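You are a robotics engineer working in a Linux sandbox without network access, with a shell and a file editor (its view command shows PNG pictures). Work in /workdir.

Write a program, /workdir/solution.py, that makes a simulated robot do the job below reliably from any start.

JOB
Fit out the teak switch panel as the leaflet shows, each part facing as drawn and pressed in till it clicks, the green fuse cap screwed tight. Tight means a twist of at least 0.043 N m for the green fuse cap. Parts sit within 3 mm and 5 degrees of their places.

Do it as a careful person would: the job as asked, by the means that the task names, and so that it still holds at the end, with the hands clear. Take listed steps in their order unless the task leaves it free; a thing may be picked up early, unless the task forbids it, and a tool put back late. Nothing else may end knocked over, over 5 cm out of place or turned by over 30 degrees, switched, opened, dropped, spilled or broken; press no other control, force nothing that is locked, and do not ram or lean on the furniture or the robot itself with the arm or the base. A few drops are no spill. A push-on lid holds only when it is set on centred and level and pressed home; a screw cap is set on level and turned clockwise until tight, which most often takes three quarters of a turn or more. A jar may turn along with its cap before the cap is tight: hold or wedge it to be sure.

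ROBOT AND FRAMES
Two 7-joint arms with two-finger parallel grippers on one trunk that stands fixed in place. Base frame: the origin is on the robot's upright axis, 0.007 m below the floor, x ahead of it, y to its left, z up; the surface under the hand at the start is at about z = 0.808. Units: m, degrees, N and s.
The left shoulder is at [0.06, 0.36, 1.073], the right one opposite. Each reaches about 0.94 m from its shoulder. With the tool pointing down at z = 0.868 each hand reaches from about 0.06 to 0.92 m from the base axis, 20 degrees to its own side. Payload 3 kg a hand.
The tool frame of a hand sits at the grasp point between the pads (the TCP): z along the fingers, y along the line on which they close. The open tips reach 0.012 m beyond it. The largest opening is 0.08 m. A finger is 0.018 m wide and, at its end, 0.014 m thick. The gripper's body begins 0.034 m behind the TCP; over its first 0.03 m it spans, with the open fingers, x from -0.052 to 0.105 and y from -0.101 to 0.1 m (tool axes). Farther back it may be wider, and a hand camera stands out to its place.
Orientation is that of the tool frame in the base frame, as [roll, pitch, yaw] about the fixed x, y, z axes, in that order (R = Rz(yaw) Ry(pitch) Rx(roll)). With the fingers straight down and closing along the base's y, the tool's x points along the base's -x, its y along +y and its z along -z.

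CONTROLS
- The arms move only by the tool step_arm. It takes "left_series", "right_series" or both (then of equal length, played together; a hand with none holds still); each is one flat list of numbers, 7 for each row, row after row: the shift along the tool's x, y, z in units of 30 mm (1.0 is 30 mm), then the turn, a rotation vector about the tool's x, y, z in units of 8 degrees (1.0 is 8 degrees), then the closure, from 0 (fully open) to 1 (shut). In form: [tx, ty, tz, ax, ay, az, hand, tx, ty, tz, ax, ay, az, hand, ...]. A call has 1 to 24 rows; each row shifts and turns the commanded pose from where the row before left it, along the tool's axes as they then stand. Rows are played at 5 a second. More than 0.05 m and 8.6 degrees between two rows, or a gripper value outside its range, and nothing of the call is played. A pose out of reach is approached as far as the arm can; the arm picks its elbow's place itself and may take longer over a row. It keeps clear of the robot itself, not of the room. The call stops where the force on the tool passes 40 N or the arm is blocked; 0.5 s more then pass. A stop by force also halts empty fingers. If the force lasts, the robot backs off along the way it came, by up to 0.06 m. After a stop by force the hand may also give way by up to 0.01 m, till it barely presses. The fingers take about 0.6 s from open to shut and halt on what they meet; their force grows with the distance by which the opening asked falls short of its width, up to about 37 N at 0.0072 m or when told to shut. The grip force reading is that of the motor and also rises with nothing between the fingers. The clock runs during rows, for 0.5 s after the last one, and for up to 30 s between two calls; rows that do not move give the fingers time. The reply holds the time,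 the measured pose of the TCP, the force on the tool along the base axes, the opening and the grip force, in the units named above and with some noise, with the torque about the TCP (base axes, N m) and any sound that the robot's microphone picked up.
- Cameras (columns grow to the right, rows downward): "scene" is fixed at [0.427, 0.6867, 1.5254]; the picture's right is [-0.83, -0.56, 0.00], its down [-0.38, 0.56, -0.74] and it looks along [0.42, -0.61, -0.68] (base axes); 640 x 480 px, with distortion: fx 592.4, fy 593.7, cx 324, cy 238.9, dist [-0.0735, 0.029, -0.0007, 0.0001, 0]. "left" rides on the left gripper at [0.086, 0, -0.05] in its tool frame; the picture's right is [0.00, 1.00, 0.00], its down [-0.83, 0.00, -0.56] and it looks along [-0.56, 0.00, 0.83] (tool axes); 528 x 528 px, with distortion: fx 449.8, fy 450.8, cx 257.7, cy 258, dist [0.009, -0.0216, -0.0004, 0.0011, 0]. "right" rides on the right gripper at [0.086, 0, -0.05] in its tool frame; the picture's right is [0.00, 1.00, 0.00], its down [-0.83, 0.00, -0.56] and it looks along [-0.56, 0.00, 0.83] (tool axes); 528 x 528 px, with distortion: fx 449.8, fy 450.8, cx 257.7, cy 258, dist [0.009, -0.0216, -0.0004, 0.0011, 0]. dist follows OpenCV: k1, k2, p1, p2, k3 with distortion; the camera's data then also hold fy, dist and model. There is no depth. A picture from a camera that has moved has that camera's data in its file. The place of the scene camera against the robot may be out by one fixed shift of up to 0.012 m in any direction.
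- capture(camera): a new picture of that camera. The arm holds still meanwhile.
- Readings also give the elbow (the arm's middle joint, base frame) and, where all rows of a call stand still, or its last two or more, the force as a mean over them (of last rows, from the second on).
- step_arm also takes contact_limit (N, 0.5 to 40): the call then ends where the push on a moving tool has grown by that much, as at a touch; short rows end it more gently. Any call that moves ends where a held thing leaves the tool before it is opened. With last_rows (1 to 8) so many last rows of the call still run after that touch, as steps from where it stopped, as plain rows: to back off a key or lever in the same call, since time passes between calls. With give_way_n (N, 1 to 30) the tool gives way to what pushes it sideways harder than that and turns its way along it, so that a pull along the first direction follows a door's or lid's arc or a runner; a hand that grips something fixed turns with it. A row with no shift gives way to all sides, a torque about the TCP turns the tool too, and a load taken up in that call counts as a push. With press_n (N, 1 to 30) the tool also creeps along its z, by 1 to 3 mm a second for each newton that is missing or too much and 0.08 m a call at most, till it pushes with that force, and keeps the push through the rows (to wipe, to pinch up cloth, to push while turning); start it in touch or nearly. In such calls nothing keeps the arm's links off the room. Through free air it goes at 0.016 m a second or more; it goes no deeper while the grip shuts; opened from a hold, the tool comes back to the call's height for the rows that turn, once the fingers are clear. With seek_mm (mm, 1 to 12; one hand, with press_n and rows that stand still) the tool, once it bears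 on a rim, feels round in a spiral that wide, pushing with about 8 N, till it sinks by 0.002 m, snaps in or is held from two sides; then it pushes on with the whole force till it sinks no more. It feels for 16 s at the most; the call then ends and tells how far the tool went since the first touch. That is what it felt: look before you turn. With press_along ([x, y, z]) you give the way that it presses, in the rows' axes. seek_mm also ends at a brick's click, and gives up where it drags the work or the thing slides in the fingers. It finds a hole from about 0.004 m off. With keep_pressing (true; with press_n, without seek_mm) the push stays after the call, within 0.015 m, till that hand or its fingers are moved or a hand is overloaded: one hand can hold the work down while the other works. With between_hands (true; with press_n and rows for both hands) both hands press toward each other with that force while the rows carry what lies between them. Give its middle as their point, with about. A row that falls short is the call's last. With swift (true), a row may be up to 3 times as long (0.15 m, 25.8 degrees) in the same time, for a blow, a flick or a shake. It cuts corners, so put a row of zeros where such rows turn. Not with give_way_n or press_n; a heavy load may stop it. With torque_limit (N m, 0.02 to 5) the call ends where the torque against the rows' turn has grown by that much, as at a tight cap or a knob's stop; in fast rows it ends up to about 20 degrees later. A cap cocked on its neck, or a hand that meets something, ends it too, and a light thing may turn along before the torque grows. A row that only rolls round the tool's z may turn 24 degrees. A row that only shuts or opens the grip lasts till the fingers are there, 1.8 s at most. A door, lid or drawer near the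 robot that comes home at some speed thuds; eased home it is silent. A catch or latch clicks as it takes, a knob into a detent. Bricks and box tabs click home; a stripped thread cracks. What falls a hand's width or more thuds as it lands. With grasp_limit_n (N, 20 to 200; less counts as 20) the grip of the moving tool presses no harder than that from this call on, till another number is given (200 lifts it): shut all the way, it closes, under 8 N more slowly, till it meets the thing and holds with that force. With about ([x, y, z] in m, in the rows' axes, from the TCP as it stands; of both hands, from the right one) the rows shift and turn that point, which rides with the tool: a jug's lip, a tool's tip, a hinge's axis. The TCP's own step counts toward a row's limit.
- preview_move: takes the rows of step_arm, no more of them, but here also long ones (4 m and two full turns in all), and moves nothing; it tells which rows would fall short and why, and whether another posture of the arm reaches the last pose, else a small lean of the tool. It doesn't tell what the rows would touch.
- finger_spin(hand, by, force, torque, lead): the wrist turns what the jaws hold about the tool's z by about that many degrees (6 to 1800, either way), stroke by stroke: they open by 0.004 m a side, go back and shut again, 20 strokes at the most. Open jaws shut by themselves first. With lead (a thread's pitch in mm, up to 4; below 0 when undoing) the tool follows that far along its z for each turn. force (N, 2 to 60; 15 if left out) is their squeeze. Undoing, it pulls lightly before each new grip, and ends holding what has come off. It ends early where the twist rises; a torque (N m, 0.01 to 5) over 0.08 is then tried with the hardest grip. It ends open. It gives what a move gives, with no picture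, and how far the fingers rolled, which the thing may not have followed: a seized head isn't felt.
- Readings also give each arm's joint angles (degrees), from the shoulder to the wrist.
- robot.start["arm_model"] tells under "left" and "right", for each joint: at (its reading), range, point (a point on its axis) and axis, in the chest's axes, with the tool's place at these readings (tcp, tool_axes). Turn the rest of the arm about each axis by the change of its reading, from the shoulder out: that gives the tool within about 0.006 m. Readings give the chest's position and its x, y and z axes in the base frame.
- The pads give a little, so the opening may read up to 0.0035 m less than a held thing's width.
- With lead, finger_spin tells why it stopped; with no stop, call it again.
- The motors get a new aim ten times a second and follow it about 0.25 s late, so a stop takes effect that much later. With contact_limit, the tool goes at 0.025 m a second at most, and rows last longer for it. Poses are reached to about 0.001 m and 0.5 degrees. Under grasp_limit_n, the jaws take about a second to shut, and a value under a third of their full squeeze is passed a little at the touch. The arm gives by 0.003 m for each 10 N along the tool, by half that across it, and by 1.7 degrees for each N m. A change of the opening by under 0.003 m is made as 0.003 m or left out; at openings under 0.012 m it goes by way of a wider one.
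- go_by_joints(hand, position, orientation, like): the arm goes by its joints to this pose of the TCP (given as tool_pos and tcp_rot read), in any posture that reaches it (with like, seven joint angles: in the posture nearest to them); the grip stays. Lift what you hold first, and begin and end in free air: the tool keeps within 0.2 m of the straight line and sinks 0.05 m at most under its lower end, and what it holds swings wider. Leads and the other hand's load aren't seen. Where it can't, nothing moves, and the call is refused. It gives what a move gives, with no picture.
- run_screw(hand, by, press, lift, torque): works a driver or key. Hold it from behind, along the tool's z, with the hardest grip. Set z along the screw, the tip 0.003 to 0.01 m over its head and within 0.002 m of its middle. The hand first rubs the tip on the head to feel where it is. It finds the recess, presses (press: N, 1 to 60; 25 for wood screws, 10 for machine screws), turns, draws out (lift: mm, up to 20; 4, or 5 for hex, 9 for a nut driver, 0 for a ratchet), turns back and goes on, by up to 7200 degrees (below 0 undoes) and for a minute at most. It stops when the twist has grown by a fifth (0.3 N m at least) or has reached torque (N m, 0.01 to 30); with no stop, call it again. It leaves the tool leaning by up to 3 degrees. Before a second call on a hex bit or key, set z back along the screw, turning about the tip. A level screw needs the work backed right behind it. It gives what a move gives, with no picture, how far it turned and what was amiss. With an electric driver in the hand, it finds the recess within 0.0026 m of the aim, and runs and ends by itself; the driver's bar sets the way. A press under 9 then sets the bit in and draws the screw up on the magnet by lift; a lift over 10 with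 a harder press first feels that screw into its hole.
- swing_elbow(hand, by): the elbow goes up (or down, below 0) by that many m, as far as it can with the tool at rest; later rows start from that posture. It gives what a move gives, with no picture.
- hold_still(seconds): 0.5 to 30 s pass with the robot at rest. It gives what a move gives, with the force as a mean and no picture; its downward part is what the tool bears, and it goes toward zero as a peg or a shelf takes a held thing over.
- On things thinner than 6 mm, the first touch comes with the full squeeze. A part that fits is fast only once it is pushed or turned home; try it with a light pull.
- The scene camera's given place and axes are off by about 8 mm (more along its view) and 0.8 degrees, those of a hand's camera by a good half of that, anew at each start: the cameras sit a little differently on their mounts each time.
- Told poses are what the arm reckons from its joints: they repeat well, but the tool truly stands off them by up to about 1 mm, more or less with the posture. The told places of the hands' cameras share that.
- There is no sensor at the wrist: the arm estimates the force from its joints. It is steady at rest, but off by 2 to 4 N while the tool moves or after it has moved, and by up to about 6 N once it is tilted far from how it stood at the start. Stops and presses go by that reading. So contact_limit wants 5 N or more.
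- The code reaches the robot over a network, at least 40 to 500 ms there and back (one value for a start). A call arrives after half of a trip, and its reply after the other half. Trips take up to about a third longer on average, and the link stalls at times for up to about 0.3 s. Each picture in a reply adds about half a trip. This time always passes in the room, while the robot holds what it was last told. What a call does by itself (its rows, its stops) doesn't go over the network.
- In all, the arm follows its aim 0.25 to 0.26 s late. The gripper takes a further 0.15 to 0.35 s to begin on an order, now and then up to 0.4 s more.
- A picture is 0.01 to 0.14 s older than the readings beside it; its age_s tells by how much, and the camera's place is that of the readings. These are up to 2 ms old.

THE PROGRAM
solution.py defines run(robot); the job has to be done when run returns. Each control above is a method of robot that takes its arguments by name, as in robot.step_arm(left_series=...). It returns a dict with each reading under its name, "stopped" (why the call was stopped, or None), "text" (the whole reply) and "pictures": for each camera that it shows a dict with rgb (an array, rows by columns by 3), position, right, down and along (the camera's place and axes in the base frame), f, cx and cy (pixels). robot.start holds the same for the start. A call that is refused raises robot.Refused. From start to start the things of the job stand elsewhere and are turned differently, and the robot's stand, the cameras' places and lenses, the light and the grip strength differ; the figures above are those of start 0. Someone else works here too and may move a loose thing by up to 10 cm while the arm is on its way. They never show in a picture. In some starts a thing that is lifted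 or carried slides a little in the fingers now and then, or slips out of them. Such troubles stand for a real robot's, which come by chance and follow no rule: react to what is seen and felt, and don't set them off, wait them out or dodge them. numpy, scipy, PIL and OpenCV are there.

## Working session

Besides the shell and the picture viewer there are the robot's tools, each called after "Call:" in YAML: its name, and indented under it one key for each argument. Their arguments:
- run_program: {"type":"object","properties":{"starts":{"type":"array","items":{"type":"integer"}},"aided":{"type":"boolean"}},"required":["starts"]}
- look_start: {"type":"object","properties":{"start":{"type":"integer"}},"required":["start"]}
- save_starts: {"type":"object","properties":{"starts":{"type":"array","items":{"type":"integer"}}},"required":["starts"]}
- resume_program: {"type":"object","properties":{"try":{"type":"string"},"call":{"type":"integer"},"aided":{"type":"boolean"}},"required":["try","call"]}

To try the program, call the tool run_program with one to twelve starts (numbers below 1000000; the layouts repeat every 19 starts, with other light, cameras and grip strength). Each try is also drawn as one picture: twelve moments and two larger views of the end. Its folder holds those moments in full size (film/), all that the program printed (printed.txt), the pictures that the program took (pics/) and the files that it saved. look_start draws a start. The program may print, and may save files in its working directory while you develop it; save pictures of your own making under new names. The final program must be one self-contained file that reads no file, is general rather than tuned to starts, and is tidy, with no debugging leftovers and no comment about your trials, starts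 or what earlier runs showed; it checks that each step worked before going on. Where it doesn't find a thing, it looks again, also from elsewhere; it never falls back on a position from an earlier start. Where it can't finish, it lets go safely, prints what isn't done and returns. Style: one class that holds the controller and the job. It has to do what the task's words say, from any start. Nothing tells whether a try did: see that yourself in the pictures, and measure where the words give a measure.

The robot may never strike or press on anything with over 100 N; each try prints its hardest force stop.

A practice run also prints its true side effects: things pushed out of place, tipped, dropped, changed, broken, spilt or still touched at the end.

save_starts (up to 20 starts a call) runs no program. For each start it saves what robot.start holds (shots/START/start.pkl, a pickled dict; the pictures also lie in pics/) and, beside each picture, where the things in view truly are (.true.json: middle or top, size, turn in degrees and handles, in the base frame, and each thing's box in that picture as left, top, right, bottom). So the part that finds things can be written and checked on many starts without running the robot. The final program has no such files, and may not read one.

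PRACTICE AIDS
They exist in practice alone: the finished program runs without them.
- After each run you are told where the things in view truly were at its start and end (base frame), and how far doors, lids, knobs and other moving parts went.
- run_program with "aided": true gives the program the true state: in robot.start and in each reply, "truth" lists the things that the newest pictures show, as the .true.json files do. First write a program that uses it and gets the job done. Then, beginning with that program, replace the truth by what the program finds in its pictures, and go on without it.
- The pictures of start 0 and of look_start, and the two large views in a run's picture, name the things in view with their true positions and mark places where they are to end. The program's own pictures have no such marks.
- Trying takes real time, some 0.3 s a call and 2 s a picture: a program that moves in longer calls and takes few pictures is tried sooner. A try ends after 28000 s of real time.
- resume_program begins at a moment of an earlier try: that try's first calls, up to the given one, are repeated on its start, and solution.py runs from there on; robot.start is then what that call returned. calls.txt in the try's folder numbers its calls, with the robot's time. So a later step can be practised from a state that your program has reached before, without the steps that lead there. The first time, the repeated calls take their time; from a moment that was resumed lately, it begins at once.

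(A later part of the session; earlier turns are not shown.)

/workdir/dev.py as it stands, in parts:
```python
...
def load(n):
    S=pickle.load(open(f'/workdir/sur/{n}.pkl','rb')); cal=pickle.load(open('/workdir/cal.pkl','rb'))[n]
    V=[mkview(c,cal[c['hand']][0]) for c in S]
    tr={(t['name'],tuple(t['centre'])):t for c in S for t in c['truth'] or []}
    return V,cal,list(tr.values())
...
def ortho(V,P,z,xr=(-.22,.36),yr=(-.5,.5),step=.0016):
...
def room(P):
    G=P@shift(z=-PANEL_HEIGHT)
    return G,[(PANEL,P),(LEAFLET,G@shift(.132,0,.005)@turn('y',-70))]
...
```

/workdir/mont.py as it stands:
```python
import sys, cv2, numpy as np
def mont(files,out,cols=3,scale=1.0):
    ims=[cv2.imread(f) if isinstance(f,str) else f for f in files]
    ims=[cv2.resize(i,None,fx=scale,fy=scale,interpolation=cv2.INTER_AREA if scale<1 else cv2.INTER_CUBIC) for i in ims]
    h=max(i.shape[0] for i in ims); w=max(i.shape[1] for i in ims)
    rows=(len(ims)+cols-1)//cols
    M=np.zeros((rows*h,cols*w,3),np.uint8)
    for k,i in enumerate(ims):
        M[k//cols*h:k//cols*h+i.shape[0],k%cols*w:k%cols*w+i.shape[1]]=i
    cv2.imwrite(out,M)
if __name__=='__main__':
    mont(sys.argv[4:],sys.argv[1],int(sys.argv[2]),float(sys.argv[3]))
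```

```bash
cd /workdir && cat src/f_looking.py src/g_planning.py t_plan.py
```

```text
    # Looking.

    def things(self, *left_out):
        """Shapes and poses of what may stand in a camera's way."""
        standing = [self.panel, self.leaflet, *self.loose, *self.fitted]
        return [(thing.form, thing.pose) for thing in standing if not any(thing is t for t in left_out)]

    def look(self, arm):
        picture = self.robot.capture(camera=arm.name)["pictures"][arm.name]
        tool = camera_pose(picture) @ inverse(arm.told_mount)
        jaw = shift(y=self.reply[arm.name + "_opening"] / 2)
        view = Record(tool=tool, pose=tool @ arm.mount, fx=picture["f"], fy=picture.get("fy", picture["f"]),
                      cx=picture["cx"], cy=picture["cy"], dist=picture.get("dist", [0] * 5), tones=None,
                      rgb=cv2.GaussianBlur(picture["rgb"].astype(np.float32), (0, 0), 0.7),
                      fingers=[(FINGER, tool @ turn("z", a) @ jaw) for a in (0, 180)])
        if self.panel:
            cloth = ground_grid(self.table, (-0.135, 0.26), (-0.385, 0.385), 4 * MM).reshape(-1, 3)
            pixels, inside = project(view, cloth)
            inside[inside] = ~hidden(cloth[inside], view.pose[:3, 3], self.things() + view.fingers)
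            view.tones, arm.light = tones_of(view.rgb, pixels[inside], arm.light)
        return view

    def look_at(self, arm, point, facing, reach):
        """Takes a picture of a point, with the tool facing as asked or as near to that as is safe."""
        changes = list(itertools.product((0, 12, 24), range(0, 360, 45), range(-60, 61, 20), (1, 1.2, 1.5)))
        poses = []
        for tilt, toward, yaw, farther in changes:
            turned = lean(tilt, toward) @ turn("z", yaw) @ facing
            poses.append(shift(*point - apply(turned @ arm.mount, [0, 0, reach * farther])) @ turned)
        arm.opening = OPEN
        costs = self.effort(arm, np.array(poses), np.full(len(poses), OPEN), moving=True)
        self.travel(arm, poses[np.argmin(costs + abs(np.array(changes)) @ [0.08, 0, 0.04, 4])])
        return self.look(arm)

    def set_panel(self, pose):
        """Takes the panel's pose, and with it that of the table, the leaflet and the walls."""
        self.panel = Record(form=PANEL, pose=pose)
        self.table = pose @ shift(z=-PANEL_HEIGHT)
        self.leaflet = Record(form=LEAFLET, pose=self.table @ LEAFLET_PLACE)
        self.room = room_relief()
        self.map_out()

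    def find_panel(self):
        self.travel(self.arms[1], self.arms[1].home)
        for arm, (x, y) in itertools.product(self.arms, ((0.56, 0.03), (0.5, 0.25), (0.45, -0.05))):
            self.travel(arm, shift(x, y * arm.side, arm.shoulder[2] + 0.03) @ DOWN)
            found = spot_panel(self.look(arm), np.arange(0.79, 0.92, 0.012), range(-30, 31, 3))
            if found.support > 0.55:
                self.set_panel(shift(*found.pose[:3, 3]) @ turn("z", heading(found.pose[:, 0])))
                return
        raise RuntimeError("the panel is not in sight")

    def calibrate(self, arm):
        """Measures how the hand's camera truly sits, from pictures of the panel from five sides."""
        pose, sightings = self.panel.pose, []
        toward = heading(pose[:3, 3] - arm.shoulder)
        for yaw, tilt in ((0, 20), (70, 8), (0, 0), (-70, 8), (-150, 30)):
            facing = lean(tilt, toward) @ turn("z", toward + arm.side * yaw) @ DOWN
            view = self.look_at(arm, apply(pose, [-0.015, 0, 0]), facing, 0.255)
            view.tones = None
            found = max(spot_panel(view, pose[2, 3] + np.arange(-3, 4) * 6 * MM, heading(pose[:, 0]) + np.r_[-1.5, 0, 1.5]),
                        fit(PANEL, pose, [view], (15, 15, 15, 1.5, 1.5, 4), axes=pose, reaches=(4, 2, 1.2)),
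                        key=lambda result: result.support)
            if found.support > 0.6:
                doubt = np.linalg.inv(found.sharpness) + np.diag([0.3, 0.3, 0.3, 0.08, 0.08, 0.08]) ** 2
                weight = np.linalg.inv(np.linalg.cholesky(doubt))
                sightings.append((view.tool, inverse(view.pose) @ found.pose, weight))
                arm.mount, pose = adjust_mount(arm.mount, arm.told_mount, pose, sightings)
        if len(sightings) < 3:
            raise RuntimeError(f"the {arm.name} camera does not make out the panel")
        return pose

    def survey(self):
        """Finds the loose parts in pictures of the whole table."""
        views, ahead = [], heading(self.table[:, 0])
        self.map_out()
        for arm in sorted(self.arms, key=lambda arm: -distance(arm.aim, arm.home)):
            for x, y, yaw, tilt in ((0.07, 0.29, -170, 32), (0.07, 0.27, -70, 12), (-0.07, 0.05, -30, -5),
                                    (0.15, 0.3, 0, 0), (0.05, 0.33, 60, 5), (-0.04, 0.3, 0, -15)):
                facing = lean(tilt, ahead) @ turn("z", ahead + arm.side * yaw) @ DOWN
                views.append(self.look_at(arm, apply(self.table, [x, y * arm.side, 0]), facing, 0.325))
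        self.loose = []
        self.gather(views, ground_grid(self.table, (-0.17, 0.3), (-0.42, 0.42), 3 * MM))
        self.map_out()

    def missing(self):
        wanted = Counter(seat.name for seat in self.seats) + Counter(["block"])
        return wanted - Counter(part.name for part in self.loose + self.fitted)

    def gather(self, views, grid):
        """Adds the missing parts that the pictures show resting on a grid to the loose ones."""
        kinds = [(name, rest) for name in self.missing() for rest in rests(name)]
        others = self.things()
        found = [examine(name, pose, views, others) for name, pose in propose(kinds, views, grid, 3 * MM, others)
                 if on_table(apply(inverse(self.table) @ pose, SHAPES[name].middle), 0)]
        new = []
        for part in sorted(filter(convincing, found), key=lambda part: -part.merit):
            if not any(overlap(part, other) for other in self.loose + self.fitted + new):
                new.append(part)
        for part in sorted(new, key=lambda part: -part.colour - 2 * part.support):
            kin = {name for name, _ in lookalikes(part.name, part.pose)}
            if kin & set(self.missing()):
                part = identify(part, views, others + [(p.form, p.pose) for p in new if p is not part])
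                part.views = views
                self.loose.append(part)

    def review(self, view, part):
        """Refreshes a part's pose from a close picture, and makes sure that its neighbours are in place."""
        for other in self.loose:
            if other is not part and distance(other.pose, part.pose) < 0.15:
                seen = examine(other.name, other.pose, [view], self.things(other), (2, 2, 1, 2, 2, 3), (2,))
                if seen.sight > 200 and seen.colour + 2 * seen.support < 0.5:
                    raise RuntimeError(f"the {other.name} is no longer where it was")
        seen = examine(part.name, part.pose, [view], self.things(part), (3, 3, 0.7, 1, 1, 4))
        if seen.colour + 2 * seen.support < 0.9:
            raise RuntimeError(f"the {part.name} is no longer where it was")
        part.pose = seen.pose

    def check_hold(self, arm, view):
        """Measures how the part sits in the fingers."""
        part = arm.held
        if self.reply[arm.name + "_opening"] < part.width - 6 * MM:
            raise RuntimeError(f"the {part.name} has left the fingers")
        seen = None
        for shifts, pitches in (([0], [0]), ((-4, 0, 4), (-12, 0, 12)), ((-8, 0, 8), range(-45, 46, 15))):
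            for x, z, pitch in itertools.product(shifts, shifts, pitches):
                pose = view.tool @ shift(x * MM, 0, z * MM) @ turn("y", pitch) @ inverse(part.grasp)
                trial = fit(part.form, pose, [view], (3, 0.7, 3, 1, 5, 1), axes=view.tool, reaches=(3, 1.5, 0.7))
                if seen is None or trial.support > seen.support:
                    seen = trial
            if seen.support > 0.4:
                break
        if seen.support < 0.25:
            raise RuntimeError(f"the {part.name} is not made out in the fingers")
        part.pose, part.grasp = seen.pose, inverse(seen.pose) @ view.tool

    # Planning.

    def stations(self, part):
        """Poses in which a part can be set down for a new grip, and what each costs."""
        names = [thing.name for thing in self.loose]
        found = []
        if part.name in BLOCK_HOLES and "block" in names:
            found.append((self.loose[names.index("block")].pose @ BLOCK_HOLES[part.name], 0))
        cells = (np.moveaxis(np.indices(CELLS), 0, -1) + 0.5) * CELL + CORNER
        free = (self.relief[0] < 3 * MM) & on_table(cells, 5 * MM) & (cells[..., 0] < 0.14)
        room = cv2.distanceTransform(free.astype(np.uint8), cv2.DIST_L2, 5) * CELL
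        merit = np.minimum(room, 0.05) - 0.03 * cells[..., 0] - (room < 0.024)
        for _ in range(8):
            spot = cells.reshape(-1, 2)[merit.argmax()]
            merit[np.linalg.norm(cells - spot, axis=-1) < 0.08] -= 0.5
            for rest in rests(part.name):
                if rest[2, 2] < -0.1 or part.name in NARROW + WIDE and abs(rest[2, 0]) > 0.5:
                    continue
                if part.name == "fuse cap" and rest[2, 2] > 0.1:
                    continue
                span = 360 // TURNS_ALIKE[part.name] if rest[2, 2] > 0.999 else 360
                poses = np.array([shift(*spot) @ turn("z", yaw) @ rest for yaw in range(0, span, 30)])
                points = apply_each(poses, part.form.edge[::4]) * [1, 1, 0] + [0, 0, 14.5 * MM]
                costs = nearness(self.relief, points, (HIT, HIT, HIT, 1)) + 2 * (part.name == "socket guard")
                costs += HIT * ~on_table(points, 0.012).all(1)
                found += [(self.table @ pose, cost) for pose, cost in zip(poses, costs) if cost < BARRED]
        return np.reshape([pose for pose, _ in found], (-1, 4, 4)), np.array([cost for _, cost in found])

    def holding_costs(self, name, places, holds):
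        """The effort for each place, arm and grasp, and the tool pose, at the best of the part's like turns."""
        alike = np.array(symmetries(name))
        costs = np.full((len(places), len(self.arms), len(alike), len(holds.poses)), np.inf)
        for place, cost in zip(places, costs):
            tools = (place @ alike)[:, None] @ holds.poses
            steep = (tools[..., 2, 2] < 0.02) & (tools[..., 2, 0] > -0.65) & (abs(tools[..., 2, 1]) < 0.35)
            for number, arm in enumerate(self.arms):
                if np.linalg.norm(place[:3, 3] - arm.shoulder) < 0.95 + SHAPES[name].radius and steep.any():
                    cost[number][steep] = self.effort(arm, tools[steep], holds.widths[steep.nonzero()[1]] + PLAY)
        return costs.min(2), alike[costs.argmin(2)]

    def plan(self, part, seat, holder=None):
        """The cheapest way to bring a part to its seat, with new grips on the way where they help.

        The result tells the arm, the grasp and its width, and where the part is to go first.
        """
        self.map_out(part)
        holds = grasps(part.name)
        if holder:
            holds = Record(poses=np.r_[holds.poses, [part.grasp]], widths=np.r_[holds.widths, part.width],
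                           costs=np.r_[holds.costs, 0])
        places = np.array([part.pose, self.panel.pose @ seat.place @ shift(z=seat.loose)])
        (first, last), turns = self.holding_costs(part.name, places, holds)
        if holder:
            first[:] = np.inf
            first[int(holder is self.arms[1]), -1] = 0
        first += holds.costs
        slant = between(-holds.poses[:, :3, 2], np.array([0, 0, 1]))
        sight = between(unit(holds.poses[:, :3, :3] @ self.arms[0].mount[:3, 3]), np.array([0, 0, 1]))
        options = (last + (slant / 45) ** 2 + ((sight - 60) / 10).clip(0) ** 2)[None]
        if (first + options).min() > 4:
            stations, fees = self.stations(part)
            there, more_turns = self.holding_costs(part.name, stations, holds)
            places, turns = np.r_[places, stations], np.r_[turns, more_turns]
            for _ in range(3):
                onward = (there + holds.costs + options.min(0))[..., :len(grasps(part.name).poses)]
                options = np.r_[options[:1], there + (onward.min((1, 2)) + fees + 3)[:, None, None]]
        totals = first + options
        place, arm, hold = np.unravel_index(totals.argmin(), totals.shape)
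        return Record(cost=totals.min(), part=part, arm=self.arms[arm], width=holds.widths[hold], final=place == 0,
                      grasp=turns[0, arm, hold] @ holds.poses[hold], place=places[place + 1] @ turns[place + 1, arm, hold],
                      tool=places[place + 1] @ turns[place + 1, arm, hold] @ holds.poses[hold])

from dev import *
F=pickle.load(open('found.pkl','rb')); R=pickle.load(open('refined.pkl','rb')); CAL=pickle.load(open('cal.pkl','rb'))
def mkjob(n):
    J=PanelFitter(Record(start=pickle.load(open(f'shots/{n}/start.pkl','rb'))))
    J.set_panel(CAL[n]['right'][1])
    J.loose=[Record(name=k,form=SHAPES[k],pose=p) for k,p in F[n]]
    return J
def tl(T): return '%.0f%s'%(between(T[:3,2],np.array([0,0,-1])),'v' if T[2,0]<-.1 else '')
def go(n):
    J=mkjob(n); t=time.time(); o=[]
    for seat in J.seats:
        C=[p for p in J.loose if p.name==seat.name]
        if not C: o.append('NO '+seat.name); continue
        goal=J.panel.pose@seat.place
        C.sort(key=lambda p:p.pose[0,3]); r=None
        for p in C:
            q=J.plan(p,seat)
            if r is None or q.cost<r.cost: r=q
            if r.cost<8: break
        p=r.part; s=f'{seat.name[:6]} {r.cost:.0f}'+('!!!' if r.cost>14 else '')
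        for k in range(4):
            if r.cost>100: break
            s+=f' {r.arm.name[0]}{r.width*1000:.0f}:{tl(p.pose@r.grasp)}>{tl(r.tool)}'
            if r.final: break
            p.pose=r.place; r=J.plan(p,seat)
        if len(sys.argv)>1 or '!!!' in s: o.append(s+(' at %s'%(apply(inverse(J.table),p.pose[:3,3])[:2]*1000).round() if '!!!' in s else ''))
        J.loose=[x for x in J.loose if x is not p]; p.pose=goal; J.fitted.append(p)
    return f'{n} {time.time()-t:.0f}s: '+' | '.join(o)
if __name__=='__main__':
    from multiprocessing import Pool
    cv2.setNumThreads(1); ns=list(map(int,sys.argv[1:])) or range(19)
    print('\n'.join(Pool(2).map(go,ns,1)))
```

```bash
cd /workdir && cat src/c_vision.py src/c_vision2.py dev.py t_det.py
```

```text
# Pictures.

def camera_pose(picture):
    u, _, v = np.linalg.svd(np.transpose([picture["right"], picture["down"], picture["along"]]))
    return rigid(u @ v, picture["position"])


def project(view, points):
    """The pixels of points, and whether they fall inside the picture."""
    p = (points - view.pose[:3, 3]) @ view.pose[:3, :3]
    z = np.maximum(p[..., 2], 0.01)
    x, y = np.clip(p[..., 0] / z, -1, 1), np.clip(p[..., 1] / z, -1, 1)
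    k1, k2, p1, p2, k3 = view.dist
    r = x * x + y * y
    gain = 1 + r * (k1 + r * (k2 + r * k3))
    u = view.fx * (x * gain + 2 * p1 * x * y + p2 * (r + 2 * x * x)) + view.cx
    v = view.fy * (y * gain + 2 * p2 * x * y + p1 * (r + 2 * y * y)) + view.cy
    rows, columns = view.rgb.shape[:2]
    inside = (z > 0.01) & (u > 2) & (u < columns - 3) & (v > 2) & (v < rows - 3)
    return np.stack([u, v], -1), inside


def sample(image, pixels):
    grid = pixels.reshape(-1, pixels.shape[-2], 2).astype(np.float32)
    values = cv2.remap(image, grid, None, cv2.INTER_LINEAR, borderMode=cv2.BORDER_REPLICATE)
    return values.reshape(pixels.shape[:-1] + image.shape[2:])


def hidden(points, eye, things):
    """Which points are covered, as seen from the eye, by any of the (shape, pose) pairs."""
    covered = np.zeros(len(points), bool)
    for form, pose in things:
        back = inverse(pose)
        p, e = apply(back, points), apply(back, eye)
        off = np.linalg.norm(np.cross(form.middle - e, unit(p - e)), axis=1)
        near = np.flatnonzero(off < form.radius)
        for planes in form.hulls if len(near) else ():
            start = p[near] @ planes[:, :3].T + planes[:, 3] + 0.25 * MM
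            slope = (e - p[near]) @ planes[:, :3].T + 1e-12
            t = -start / slope
            covered[near] |= np.where(slope < 0, t, 0).max(1) < np.where(slope > 0, t, 1).min(1)
    return covered


def visible_edges(form, pose, view, others):
    """Edge points in sight: their colours, places and pixels, and the picture normals that point off the piece."""
    eye = view.pose[:3, 3]
    sight = unit(apply(inverse(pose), eye) - form.edge)
    facing = np.einsum("nfk,nk->nf", form.edge_faces, sight) > 0
    fold = np.einsum("nk,nk->n", form.edge_faces[:, 0], form.edge_faces[:, 1])
    rounded = (fold > 0.8) & (fold < 0.999)
    points = apply(pose, form.edge)
    pixels, inside = project(view, points)
    index = np.flatnonzero(inside & facing.any(1) & ~(rounded & facing.all(1)))
    index = index[~hidden(points[index], eye, [(form, pose), *view.fingers, *others])]
    ahead = points[index] + 0.2 * MM * form.edge_way[index] @ pose[:3, :3].T
    way = unit(project(view, ahead)[0] - pixels[index]) * np.where(facing[index, :1], 1, -1)
    faces = form.edge_faces[index, 1 - facing[index, 0]] @ pose[:3, :3].T
    return shaded(form.edge_paint[index], faces), points[index], pixels[index], way @ [[0, 1], [-1, 0]]


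def edge_candidates(view, pixels, normals, reach, paints):
    """Offsets and strengths of the colour steps along each normal."""
    offsets = np.arange(-reach - 3, reach + 4.0)
    line = pixels[:, None] + offsets[:, None] * normals[:, None]
    along = np.c_[normals[:, 1], -normals[:, 0]][:, None]
    colours = sum(sample(view.rgb, line + k * along) for k in (-1.5, 0, 1.5)) / 3
    change = colours[:, 2:] - colours[:, :-2]
    change = np.linalg.norm(change - 0.4 * change.mean(-1, keepdims=True), axis=-1)
    before, here, after = change[:, 1:-3], change[:, 2:-2], change[:, 3:-1]
    peak = (here > before) & (here >= after)
    fine = 0.5 * (after - before) / np.where(peak, 2 * here - before - after + 1e-6, np.inf)
    contrast = here / (colours[:, 3:-3].mean(-1) + 40)
    strength = peak * contrast ** 2 / (contrast ** 2 + 0.07 ** 2)
    if view.tones is not None:
        inner = evidence(sample(view.tones, line[:, :-6]), paints[:, None], 1.7)
        strength *= 0.62 + 0.38 * inner
    return offsets[3:-3] + fine, strength


def fit(form, pose, views, freedom, others=(), axes=None, reaches=(4, 1.5), expected=None):
    """Pulls a shape's edges onto the pictures' edges.

    freedom holds how far the shape may lie from where it is expected, in mm along and in degrees
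    about the given axes. The result tells the pose, the share of edge points that found an edge,
    how many were in sight, and how sharply each of the six directions was measured.
    """
    prior = np.diag(1 / np.maximum(freedom, 1e-3) ** 2)
    axes = shift(*apply(pose, form.middle)) if axes is None else axes
    expected = pose if expected is None else expected
    result = Record(pose=pose, support=0.0, seen=0, sharpness=np.zeros((6, 6)))
    for reach in reaches:
        gone = departure(pose, expected, axes)
        lines = []
        for view in views:
            paints, points, pixels, normals = visible_edges(form, pose, view, others)
            if len(points) < 8:
                continue
            moves = [np.broadcast_to(a, points.shape) for a in axes[:3, :3].T]
            moves += [np.cross(a, points - axes[:3, 3]) for a in axes[:3, :3].T]
            moved = project(view, points + np.array(moves) * UNITS[:, None, None] / 10)[0]
            slopes = 10 * ((moved - pixels) * normals).sum(-1).T
            span = reach * MM * view.fx / np.linalg.norm(points.mean(0) - view.pose[:3, 3])
            span = max(span, 2.5)
            found = edge_candidates(view, pixels, normals, int(span + 2), paints)
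            lines.append((slopes, span, *found))
        if not lines:
            break
        step = np.zeros(6)
        for share in np.linspace(1, 0, 8):
            sharpness, pull, support = np.zeros((6, 6)), np.zeros(6), []
            for slopes, span, offsets, strength in lines:
                width = 0.8 * (span / 1.6) ** share
                nearness = np.exp(-0.5 * ((offsets - (slopes @ step)[:, None]) / width) ** 2)
                weight = strength * nearness
                support.append(weight.max(1))
                weight /= (weight.sum(1, keepdims=True) + 0.25) * 6 * width ** 2
                sharpness += slopes.T @ (slopes * weight.sum(1)[:, None])
                pull += slopes.T @ (weight * offsets).sum(1)
            step = np.linalg.solve(sharpness + prior, pull - prior @ gone)
        pose = axes @ nudge(step * UNITS) @ inverse(axes) @ pose
        support = np.concatenate(support)
        result = Record(pose=pose, support=support.mean(), seen=len(support), sharpness=sharpness)
    return result


def ground_grid(frame, x_range, y_range, step):
    """Points that cover a rectangle of a frame's xy plane."""
    x, y = np.meshgrid(np.arange(*x_range, step), np.arange(*y_range, step), indexing="ij")
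    return apply(frame, np.stack([x, y, 0 * x], -1))


def stamp(points, weights, step):
    """A correlation kernel that holds weights at the given xy offsets."""
    cells = np.round(points[:, :2] / step).astype(int)
    half = np.abs(cells).max(0)
    kernel = np.zeros(2 * half + 1, np.float32)
    np.add.at(kernel, tuple((cells + half).T), weights)
    return kernel


def spot_panel(view, heights, yaws):
    """Searches a picture for two grey rims set in teak, and fits the panel there."""
    up = PANEL.dot_normal[:, 2] > 0.9
    teak, rim = (up & (PANEL.dot_paint == list(PAINTS).index(p)) for p in ("teak", "body"))
    weights = teak / teak.sum() - rim / rim.sum()
    redness = np.clip(np.log((view.rgb[..., 0] + 8) / (view.rgb[..., 1] + 8)), 0, 0.4) - 0.2
    guesses = []
    for z in heights:
        grid = ground_grid(shift(z=z), (0.35, 1.1), (-0.5, 0.5), 3 * MM)
        pixels, inside = project(view, grid)
        plan = cv2.blur(sample(redness, pixels) * inside, (2, 2))
        for yaw in yaws:
            kernel = stamp(apply(turn("z", yaw), PANEL.dot), weights, 3 * MM)
            score = cv2.filter2D(plan, -1, kernel, borderType=cv2.BORDER_CONSTANT)
            best = np.unravel_index(score.argmax(), score.shape)
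            guesses.append((score[best], shift(*grid[best]) @ turn("z", yaw)))
    guesses.sort(key=lambda guess: -guess[0])
    fits = [fit(PANEL, pose, [view], [15, 15, 15, 1.5, 1.5, 4], axes=pose, reaches=(6, 4, 2, 1.2))
            for _, pose in guesses[:4]]
    return max(fits, key=lambda found: found.support)


def departure(pose, expected, axes):
    """How far a pose lies from the expected one, in mm along and degrees about the axes."""
    gone = inverse(axes) @ pose @ inverse(expected) @ axes
    return np.r_[gone[:3, 3], rotvec(gone[:3, :3])] / UNITS


def adjust_mount(mount, told, panel, sightings):
    """The camera mount and panel pose on which the sightings of the panel agree best."""
    def poses(v):
        return mount @ nudge(v[:6] * UNITS), panel @ nudge(v[6:] * UNITS)

    def misfit(v):
        camera, pose = poses(v)
        rows = [departure(camera, told, told) / [5, 5, 5, 0.5, 0.5, 0.5], np.degrees(pose[2, :2]) / 0.03]
        for tool, seen, weight in sightings:
            rows.append(weight @ departure(tool @ camera @ seen, pose, pose))
        return np.concatenate(rows)

    return poses(least_squares(misfit, np.zeros(12), loss="soft_l1", f_scale=2, diff_step=1e-4).x)


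def tones_of(rgb, cloth_pixels, cream):
    """A picture's colours against the cream of the cloth, which changes smoothly with the light.

    The cream's mean colour is given back too, to be used where too little of the cloth shows.
    """
    tones = np.log(rgb + 4) @ np.float32([[1 / 3, 1, 0], [1 / 3, -1, -1], [1 / 3, 0, 1]])
    if len(cloth_pixels) < 800:
        tones -= cream
    else:
        v, u = np.indices(rgb.shape[:2], np.float32) / len(rgb) * 2 - 1
        terms = np.dstack([30 + 0 * u, u, v, u * u, u * v, v * v])
        at = tuple(cloth_pixels[:, ::-1].round().astype(int).T)
        cloth, known = tones[at], terms[at]
        low, high = np.percentile(cloth[:, 0], [70, 90], method="nearest")
        cream = np.median(cloth[(cloth[:, 0] >= low) & (cloth[:, 0] <= high)], axis=0)
        for slack in (2, 1.7, 1.4, 1.2, 1, 1):
            weighted = known.T * np.exp(-0.5 * (((cloth - cream) / [0.14, 0.02, 0.025] / slack) ** 2).sum(1))
            light = np.linalg.solve(weighted @ known + 2 * np.eye(6), weighted @ cloth)
            cream = known @ light + [0.04, 0, 0]
        tones -= terms @ light.astype(np.float32)
        cream = (known @ light).mean(0)
    tones[(rgb.max(-1) > 248) & (rgb.min(-1) > 200), 1:] = PAINTS["white"][1:3]
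    return tones, cream


def evidence(tones, model, slack=1.0):
    """How well colours agree with a paint, from -1 to 1."""
    gap = (tones - model[..., :3]) / (slack * model[..., 3:])
    return 2 / (1 + ((gap * gap).sum(-1) / 7) ** 2) - 1


def shaded(paints, normals):
    """The colours of paints on faces that point along the normals."""
    return PAINT_TONES[paints] + np.outer(1 - normals[:, 2].clip(0), SIDE_SHADE)


def colour_match(form, pose, views, others=()):
    """The colour evidence for a shape at a pose, summed over its area in sight, and that area."""
    points, normals = apply(pose, form.dot), form.dot_normal @ pose[:3, :3].T
    models = shaded(form.dot_paint, normals)
    total = sight = 0.0
    for view in views:
        eye = view.pose[:3, 3]
        pixels, inside = project(view, points)
        slant = (unit(eye - points) * normals).sum(1)
        index = np.flatnonzero(inside & (slant > 0.15))
        index = index[~hidden(points[index], eye, [(form, pose), *view.fingers, *others])]
        if len(index):
            tones, area = sample(view.tones, pixels[index]), (form.dot_area * slant)[index]
            shadows = np.outer([-0.1, 0, 0.12, 0.25], [1, 0, 0])[:, None]
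            sums = evidence(tones + shadows, models[index]) @ area
            total += (sums - np.array([0.02, 0, 0.02, 0.06]) * area.sum()).max()
            sight += area.sum()
    return total, sight


def propose(kinds, views, grid, step, others):
    """Places on a grid where the colours suggest a part in one of the given kinds of rest."""
    @functools.cache
    def layer(level):
        points = grid + [0, 0, level * 4 * MM]
        sights = []
        for view in views:
            eye = view.pose[:3, 3]
            steepness = unit(eye - points)[..., 2] - 0.45
            pixels, inside = project(view, points)
            inside &= steepness > 0
            inside[inside] = ~hidden(points[inside], eye, [*view.fingers, *others])
            sights.append((inside, sample(view.tones, pixels)[inside], steepness[inside]))
        return sights

    @functools.cache
    def plan(paint, level):
        total, count = np.zeros((2, *grid.shape[:2]), np.float32)
        for inside, tones, weight in layer(level):
            total[inside] += weight * evidence(tones, PAINT_TONES[paint] + 0.1 * SIDE_SHADE, 1.25)
            count[inside] += weight
        return total / (count + 0.05)

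    for name, rest in kinds:
        form = SHAPES[name]
        dots = apply(rest, form.dot)
        on_top = (form.dot_normal @ rest[2, :3] > 0.6) & ~hidden(dots, [0, 0, 5], [(form, rest)])
        dots = dots[on_top]
        keys = np.c_[form.dot_paint[on_top], np.round(dots[:, 2] / (4 * MM))].astype(int)
        groups = {tuple(key): (keys == key).all(1) for key in np.unique(keys, axis=0)}
        span = 360 / TURNS_ALIKE[name] if abs(rest[2, 2]) > 0.999 else 360
        yaws = np.arange(0, span, min(15, np.degrees(2 * step / form.radius)))
        scores = np.array([sum(
            cv2.filter2D(plan(*key), -1, stamp(apply(turn("z", yaw), dots[group]), 1 / len(dots), step),
                         borderType=cv2.BORDER_CONSTANT) for key, group in groups.items()) for yaw in yaws])
        bar = np.maximum(0.3, 0.8 * maximum_filter(scores.max(0), 9))
        peaks = scores >= np.maximum(bar, maximum_filter(scores, 5, mode="wrap"))
        for k, i, j in np.argwhere(peaks):
            yield name, shift(*grid[i, j]) @ turn("z", yaws[k] + heading(grid[1, 0] - grid[0, 0])) @ rest


def overlap(part, other):
    """Whether two parts would take up the same room."""
    if distance(part.pose, other.pose) > part.form.radius + other.form.radius + 0.03:
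        return False
    for a, b in ((part, other), (other, part)):
        inner = a.form.dot - 2.5 * MM * a.form.dot_normal
        points = apply(inverse(b.pose) @ a.pose, inner)
        if sum((depth(hull, points) < 0).sum() for hull in b.form.hulls) > 3:
            return True
    return False


def examine(name, pose, views, others, freedom=(5, 5, 1, 2.5, 2.5, 10), reaches=(4, 2, 1.2)):
    """Fits a part near a pose and rates how well its edges and colours agree with the pictures."""
    form = SHAPES[name]
    middle = apply(pose, form.middle)
    views = [view for view in views if project(view, apply(pose, form.corners))[1].any()]
    part = fit(form, pose, views, freedom, others, shift(*middle), reaches)
    part.name, part.form = name, form
    colour, part.sight = colour_match(form, part.pose, views, others)
    part.colour = colour / (part.sight + 50)
    part.merit = colour + 1.5 * (part.support - 0.45) * part.sight
    return part


def convincing(part):
    return part.support > 0.3 and part.colour + 2 * part.support > 1.1 and part.sight > 100


def lookalikes(name, pose):
    """The parts and poses that a part at a pose can be taken for, itself among them."""
    if name in NARROW + WIDE:
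        family, step = (NARROW, 180) if name in NARROW else (WIDE, 90)
        return [(other, pose @ turn("z", a)) for other in family for a in range(0, 360 // TURNS_ALIKE[other], step)]
    if name == "fuse cap" and abs(pose[2, 2]) < 0.8:
        head = shift(*apply(pose, [0, 0, 8 * MM]))
        return [(name, head @ turn("z", a) @ inverse(head) @ pose) for a in range(0, 360, 30)]
    return [(name, pose)]


def identify(part, views, others):
    """The best of a part's lookalikes; its odds tell how near each name came to that."""
    options = [examine(name, pose, views, others, (2, 2, 1, 2, 2, 8), (2, 1.2))
               for name, pose in lookalikes(part.name, part.pose)]
    options.sort(key=lambda option: option.merit)
    best = options[-1]
    best.odds = {option.name: (option.merit - best.merit) / (best.sight + 1) for option in options}
    return best


import glob,pickle,time,json,sys
_src=''.join(open(f).read() for f in sorted(glob.glob('/workdir/src/*.py'))); open('/tmp/all.py','w').write(_src); exec(compile(_src,'/tmp/all.py','exec'))
from mont import mont
np.set_printoptions(precision=3,suppress=True,linewidth=170)
def draw(view,things,im=None,others=(),s=1):
    if im is None: im=cv2.resize((255*(np.clip(view.rgb[...,::-1],0,255)/255)**.8).astype(np.uint8),None,fx=s,fy=s,interpolation=cv2.INTER_CUBIC)
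    for form,pose in things:
        i,p,px,n=visible_edges(form,pose,view,others)
        for a in (px+.5)*s-.5: cv2.circle(im,tuple((a*16).round().astype(int)),8,(255,0,255),-1,cv2.LINE_AA,4)
    return im
def flip(im): return im[::-1,::-1].copy()
def campose(c):
    U,_,V=np.linalg.svd(np.array([c['right'],c['down'],c['along']]).T)
    return rigid(U@V,c['position'])
def mkview(c,mount):
    return Record(tones=None,hand=c['hand'],tool=c['T'],pose=c['T']@mount,rgb=cv2.GaussianBlur(c['rgb'].astype(np.float32),(0,0),.7),fx=c['f'],fy=c['fy'],cx=c['cx'],cy=c['cy'],dist=c['dist'],fingers=[(FINGER,c['T']@turn('z',a)@shift(y=c['opening']/2)) for a in (0,180)])
NAMES={'pilot lamp module':'pilot lamp','fuse holder module':'fuse holder','white switch module':'switch','fan regulator module':'regulator','red main switch module':'main switch','grey blank module':'blank','socket module':'socket','blue bell push module':'bell push','blue cover frame':'cover frame','green fuse cap':'fuse cap','black regulator knob':'knob','yellow socket guard':'socket guard'}
def truepose(t):
    n=NAMES[t['name']]
    return n,shift(*t['centre'])@turn('z',t['yaw']+90)@turn('x',-t.get('tilt',0))@shift(*-SHAPES[n].middle)
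def load(n):
    S=pickle.load(open(f'/workdir/sur/{n}.pkl','rb')); cal=pickle.load(open('/workdir/cal.pkl','rb'))[n]
    V=[mkview(c,cal[c['hand']][0]) for c in S]
    tr={(t['name'],tuple(t['centre'])):t for c in S for t in c['truth'] or []}
    return V,cal,list(tr.values())
def crop(v,things,c,half=60,s=3,text='',others=()):
    px,ins=project(v,np.array(c)[None]); u,w=px[0].round().astype(int)
    im=draw(v,things,s=s,others=others); im=cv2.copyMakeBorder(im,*[half*s]*4,cv2.BORDER_CONSTANT)
    im=flip(im[w*s:(w+2*half)*s,u*s:(u+2*half)*s])
    cv2.putText(im,text,(3,14),0,.5,(0,255,255),1); return im
def sees(v,c,m=45):
    px,ins=project(v,np.array(c)[None]); return ins[0] and (px[0]>m).all() and px[0,0]<528-m and px[0,1]<380
def ortho(V,P,z,xr=(-.22,.36),yr=(-.5,.5),step=.0016):
    g=ground_grid(P@shift(z=z),xr,yr,step); st=[]
    for v in V:
        px,ins=project(v,g); ins&=~((px[...,1]>370)&(abs(px[...,0]-264)>130))
        c=sample(v.rgb,px); c[~ins]=np.nan; st.append(c)
    import warnings; warnings.simplefilter('ignore')
    im=np.nan_to_num(np.nanmedian(st,0))[...,::-1].astype(np.uint8)
    for x in np.arange(-.2,.36,.1): im[int((x-xr[0])/step),::4]=(0,255,0)
    for y in np.arange(-.4,.41,.1): im[::4,int((y-yr[0])/step)]=(0,255,0)
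    return flip(im)
def ray(v,u,w):
    d=cv2.undistortPoints(np.array([[[u,w]]],float),np.array([[v.fx,0,v.cx],[0,v.fy,v.cy],[0,0,1]]),np.array(v.dist,float))[0,0]
    return v.pose[:3,:3]@np.r_[d,1]
def tune(make,dims,cases,steps=(1,.5,.25),freedom=(2,2,2,1,1,2)):
    dims=list(dims)
    def sc(d,keep=False):
        f=make(*d); r=[fit(f,c[0],c[1],list(freedom),c[2],reaches=(1.2,)) for c in cases]
        if keep:
            for c,x in zip(cases,r): c[0]=x.pose
        return np.mean([x.support for x in r])
    for st in steps:
        best=sc(dims,True)
        for i in range(len(dims)):
            for sg in (1,-1):
                while 1:
                    d=list(dims); d[i]+=sg*st; s=sc(d)
                    if s<=best: break
                    best,dims=s,d
        print(np.round(dims,2),round(best,3))
    return dims
def room(P):
    G=P@shift(z=-PANEL_HEIGHT)
    return G,[(PANEL,P),(LEAFLET,G@shift(.132,0,.005)@turn('y',-70))]
def tone(v,G,fixed):
    g=ground_grid(G,(-.135,.26),(-.385,.385),.005).reshape(-1,3)
    px,ins=project(v,g); ins[ins]=~hidden(g[ins]+[0,0,.001],v.pose[:3,3],fixed+v.fingers)
    v.tones=tones_of(v.rgb,px[ins],(5.1,.07,-.17))[0]
from dev import *
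R=pickle.load(open('refined.pkl','rb'))
mid=lambda k,p:apply(p,SHAPES[k].middle)
def go(n):
    V,cal,tr=load(n); G,fixed=room(cal['right'][1]); t=time.time(); V=[V[3],V[13]]+V[6:11]+V[16:21]
    for v in V: tone(v,G,fixed)
    J=PanelFitter(Record(start=pickle.load(open(f'shots/{n}/start.pkl','rb')))); J.set_panel(cal['right'][1])
    J.gather(V,ground_grid(G,(-.17,.3),(-.42,.42),.003))
    txt=f'{n} {time.time()-t:.0f}s missing {dict(J.missing())} '
    for e in J.loose:
        good=any(k==e.name and np.linalg.norm(mid(k,p)-mid(k,e.pose))<.006 and min(angle(p@S,e.pose) for S in symmetries(k))<12 for k,p in R[n]) or e.name in('block','knob','socket guard')
        if not good or e.colour+2*e.support<1.35: txt+=' [%s %s %.2f %.2f]'%('ok' if good else 'BAD',e.name,e.colour,e.support)
    return txt,[(e.name,e.pose) for e in J.loose]
if __name__=='__main__':
    from multiprocessing import Pool
    cv2.setNumThreads(1); ns=list(map(int,sys.argv[1:])) or range(19)
    r=Pool(2).map(go,ns,1); print('\n'.join(t for t,k in r))
    if len(ns)==19: pickle.dump({n:k for n,(t,k) in zip(ns,r)},open('found.pkl','wb'))
```

View /workdir/start0/pics/000_scene.png

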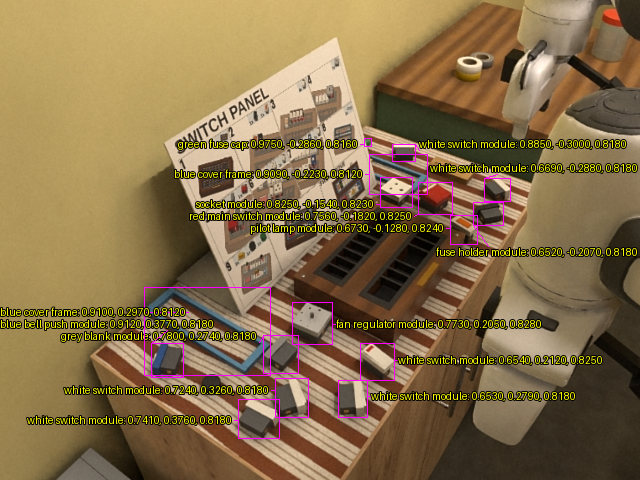

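```bash
cd /workdir && time python t_plan.py 3 8
```

```text
3 16s: pilot  30!!! r45:65>20v l45:20>20 at [-112.  248.] | fuse h 24!!! r45:24v>60 at [  87. -185.] | switch 6 r45:3>80 r45:20>20 | switch 3 r45:34v>50 | switch 4 l45:14v>70 r45:0>0 | switch 5 l45:24v>60 r45:20>20 | regula 4 l45:10v>10v r45:10>10 | main s 0 r45:0>0 | blank 4 l45:25v>60 | switch 28!!! r45:56>55 l45:55>30v l45:0>0 at [-91. 254.] | socket 0 r45:1>0 | switch 33!!! l45:63>20v r45:20>20 at [-91. 257.] | bell p 1 r45:88>0 | cover  2 r60:1>0 | cover  3 l60:0>0 | socket 0 r11:1>0 | knob 27!!! l26:39v>50 r26:41v>50 at [-84. 342.] | fuse c 70!!! r18:7>8 l18:41v>50 at [-89. 261.]
8 11s: pilot  0 l45:0>0 | fuse h 7 r45:6>5 l45:25v>60 | switch 4 l45:5>80 l45:0>0 | switch 4 l45:55>30v l45:0>0 | switch 6 l45:14v>70 l45:0>0 | switch 4 l45:14v>70 l45:0>0 | regula 1 l45:30>30 | main s 1 r45:40>40 | blank 4 l45:45>40v l45:20>20 | switch 10 r45:34>35 r45:35v>50 | socket 0 r45:0>0 | switch 21!!! r45:84>0 at [ -77. -373.] | bell p 71!!! l36:60>60 l45:35v>50 at [-91. 342.] | cover  2 l60:0>0 | cover  3 r60:20>20 | socket 0 r11:1>0 | knob 28!!! l26:70>21v l26:41v>50 at [-95. 331.] | fuse c 60!!! r18:51>40v at [ -69. -306.]
real	0m17.356s
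user	0m27.831s
sys	0m0.591s
```

```bash
cd /workdir && cat > t_map.py <<'E'
from dev import *
ims=[]
for n in map(int,sys.argv[1:]):
    V,cal,tr=load(n); G,fixed=room(cal['right'][1])
    im=ortho(V,G,0.012); cv2.putText(im,str(n),(5,20),0,.7,(0,255,255),2); ims.append(im)
rows=[np.hstack(ims[i:i+2]) for i in range(0,len(ims),2)]
cv2.imwrite('v/map.png',np.vstack(rows))
E
python t_map.py 3 8 6 17; ls runs; cat exp4.py | head -80
```

```text
002_start1
003_start0
005_start3
006_start3
007_start0
008_start1
008_start2
008_start3
008_start4
008_start5
008_start6
008_start7
008_start8
008_start9
009_start10
009_start11
009_start12
009_start13
009_start14
009_start15
009_start16
009_start17
009_start18
import pickle
def campose(c):
    U,_,V=np.linalg.svd(np.array([c['right'],c['down'],c['along']]).T)
    return rigid(U@V,c['position'])
class B:
    def __init__(s,robot):
        s.r=robot; s.st=robot.start; s.shots=[]
        s.sh={h:np.array([0.06,0.36*k,1.073]) for h,k in HANDS.items()}
        s.cmd={h:s.T(h) for h in HANDS}; s.op={h:OPEN for h in HANDS}
        s.mount={h:inverse(s.T(h))@campose(s.st['pictures'][h]) for h in HANDS}
    def T(s,h): return rigid(Rotation.from_euler('xyz',s.st[h+'_tcp_rot'],degrees=True).as_matrix(),s.st[h+'_tool_pos'])
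    def play(s,h,poses,**k):
        for i in range(0,len(poses),24):
            P=[s.cmd[h]]+poses[i:i+24]
            s.st=s.r.step_arm(**{h+'_series':[float(v) for a,b in zip(P,P[1:]) for v in row(a,b,s.op[h])]},**k)
            s.cmd[h]=P[-1]
            if s.st['stopped']: print('STOP',s.st['stopped']); s.cmd[h]=s.T(h); break
        E=s.T(h); p=posture(h,s.sh[h],poses[-1][None])
        print(h,np.round((E[:3,3]-poses[-1][:3,3])*1000,1),np.round(np.degrees(rotvec(E[:3,:3]@poses[-1][:3,:3].T)),2),s.st[h+'_force'],s.st[h+'_joint angles'],'%.3f %.0f %.0f'%(p.spare[0],p.bend[0],p.spin[0]),[l for l in s.st['text'].split('\n') if not l.startswith(('left','right','chest','clock','stops so'))])
    def sweep(s,h,A,Bp):
        sp=posture(h,s.sh[h],np.array([A,Bp])).spin
        (la,ya),(lb,yb)=lean_and_yaw(A),lean_and_yaw(Bp)
        want=HANDS[h]*(sp[1]-sp[0])+heading(Bp[:3,3]-s.sh[h])-heading(A[:3,3]-s.sh[h])
        d=(yb-ya-want+180)%360-180+want
        n=int(max(distance(A,Bp)/.04,np.hypot(d,np.degrees(np.linalg.norm(lb-la)))/7))+1
        return [shift(*(A[:3,3]*(1-t)+Bp[:3,3]*t))@nudge(np.r_[0,0,0,la*(1-t)+lb*t])@turn('z',ya+d*t)@DOWN for t in np.arange(1,n+1)/n]
    def go(s,h,T): s.play(h,s.sweep(h,s.cmd[h],T)+[T]*2)
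    def aim(s,h,R,p,d):
        c=R@s.mount[h]; return shift(*(np.array(p)-c[:3,2]*d-c[:3,3]))@R
    def shot(s,h,tag=''):
        r=s.r.capture(camera=h); c=dict(r['pictures'][h]); c.update(tag=tag,hand=h,T=campose(c)@inverse(s.mount[h]),opening=s.st[h+'_opening'],truth=r.get('truth'))
        s.shots.append(c)
        return Record(pose=campose(c),rgb=cv2.GaussianBlur(c['rgb'].astype(np.float32),(0,0),.7),fx=c['f'],fy=c['fy'],cx=c['cx'],cy=c['cy'],dist=c['dist'],fingers=[(FINGER,c['T']@turn('z',a)@shift(y=c['opening']/2)) for a in (0,180)])
def run(robot):
    b=B(robot)
    home={h:shift(.45,.38*k,1.08)@DOWN for h,k in HANDS.items()}
    b.go('left',home['left'])
    b.go('right',shift(.56,-.03,1.1)@DOWN)
    P=spot_panel(b.shot('right','find'),np.arange(.80,.89,.02)).pose
    P=shift(*P[:3,3])@turn('z',heading(P[:,0])); py=heading(P[:,0])
    for h in ('right','left'):
        k=HANDS[h]; az=heading(P[:3,3]-b.sh[h])
        for yaw,tilt,d in ((0,20,.27),(70,8,.26),(0,0,.24),(-70,8,.26),(-150,30,.25)):
            b.go(h,b.aim(h,lean(tilt,az)@turn('z',az+k*yaw)@DOWN,apply(P,[-.015,0,0]),d)); b.shot(h,'cal')
        for x,y,yaw,tilt,d in ((.07,.29,-170,32,.31),(.07,.27,-70,12,.33),(.15,.3,0,0,.33),(.05,.33,60,5,.34),(-.04,.3,0,-15,.32)):
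            b.go(h,b.aim(h,lean(tilt,py)@turn('z',py+k*yaw)@DOWN,apply(P,[x,k*y,-.045]),d)); b.shot(h,'sur')
        b.go(h,home[h])
    pickle.dump(b.shots,open('shots.pkl','wb'))
    if TEST:
        h='right'; T=shift(.72,-.05,.95)@turn('z',90)@DOWN; b.go(h,T)
        for i in range(3): b.play(h,[T]*2)
        for name,D in (('x',shift(.0003,0,0)),('y',shift(0,.0003,0)),('yaw',T@turn('z',.15)@inverse(T))):
            print(name)
            for sg in (1,1,1,1,-1,-1,-1,-1):
                T=(D if sg>0 else inverse(D))@T; b.play(h,[T]*2)
```

View /workdir/v/map.png

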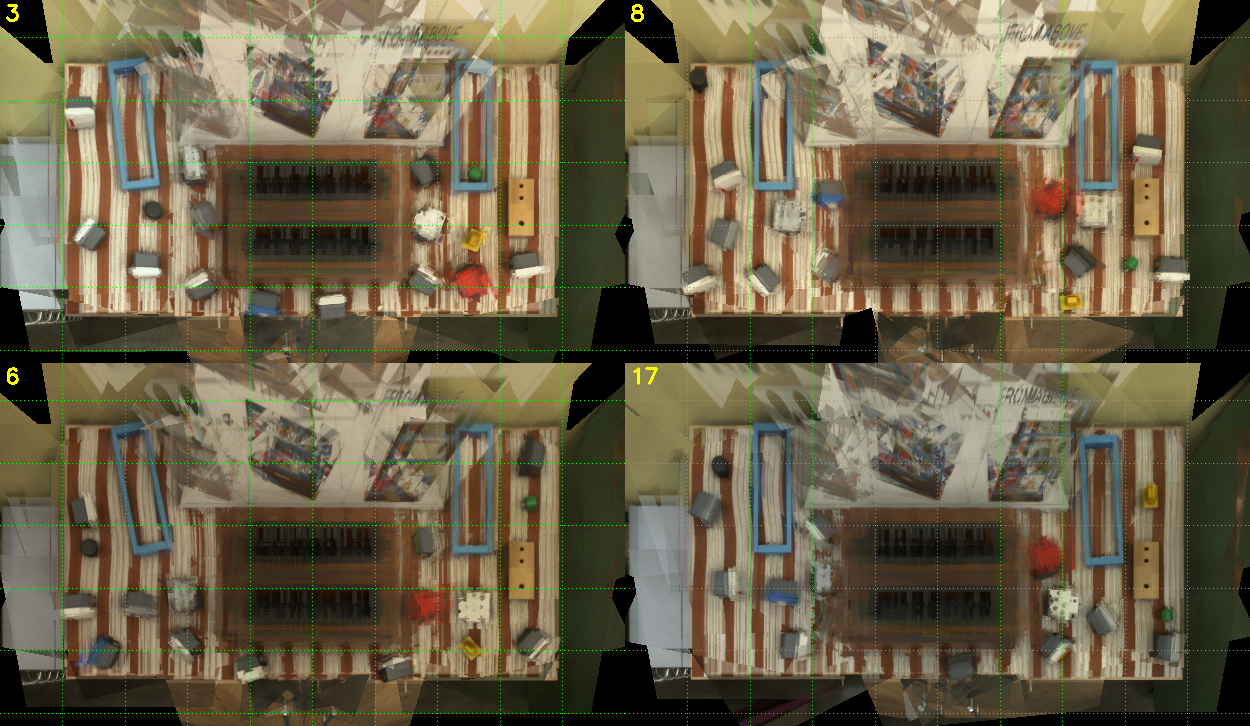

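```bash
cd /workdir && ls -la v/map.png t_map.py
```

```text
-rw-r--r-- 1 agent agent     298 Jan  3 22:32 t_map.py
-rw-r--r-- 1 agent agent 1569162 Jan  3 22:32 v/map.png
```

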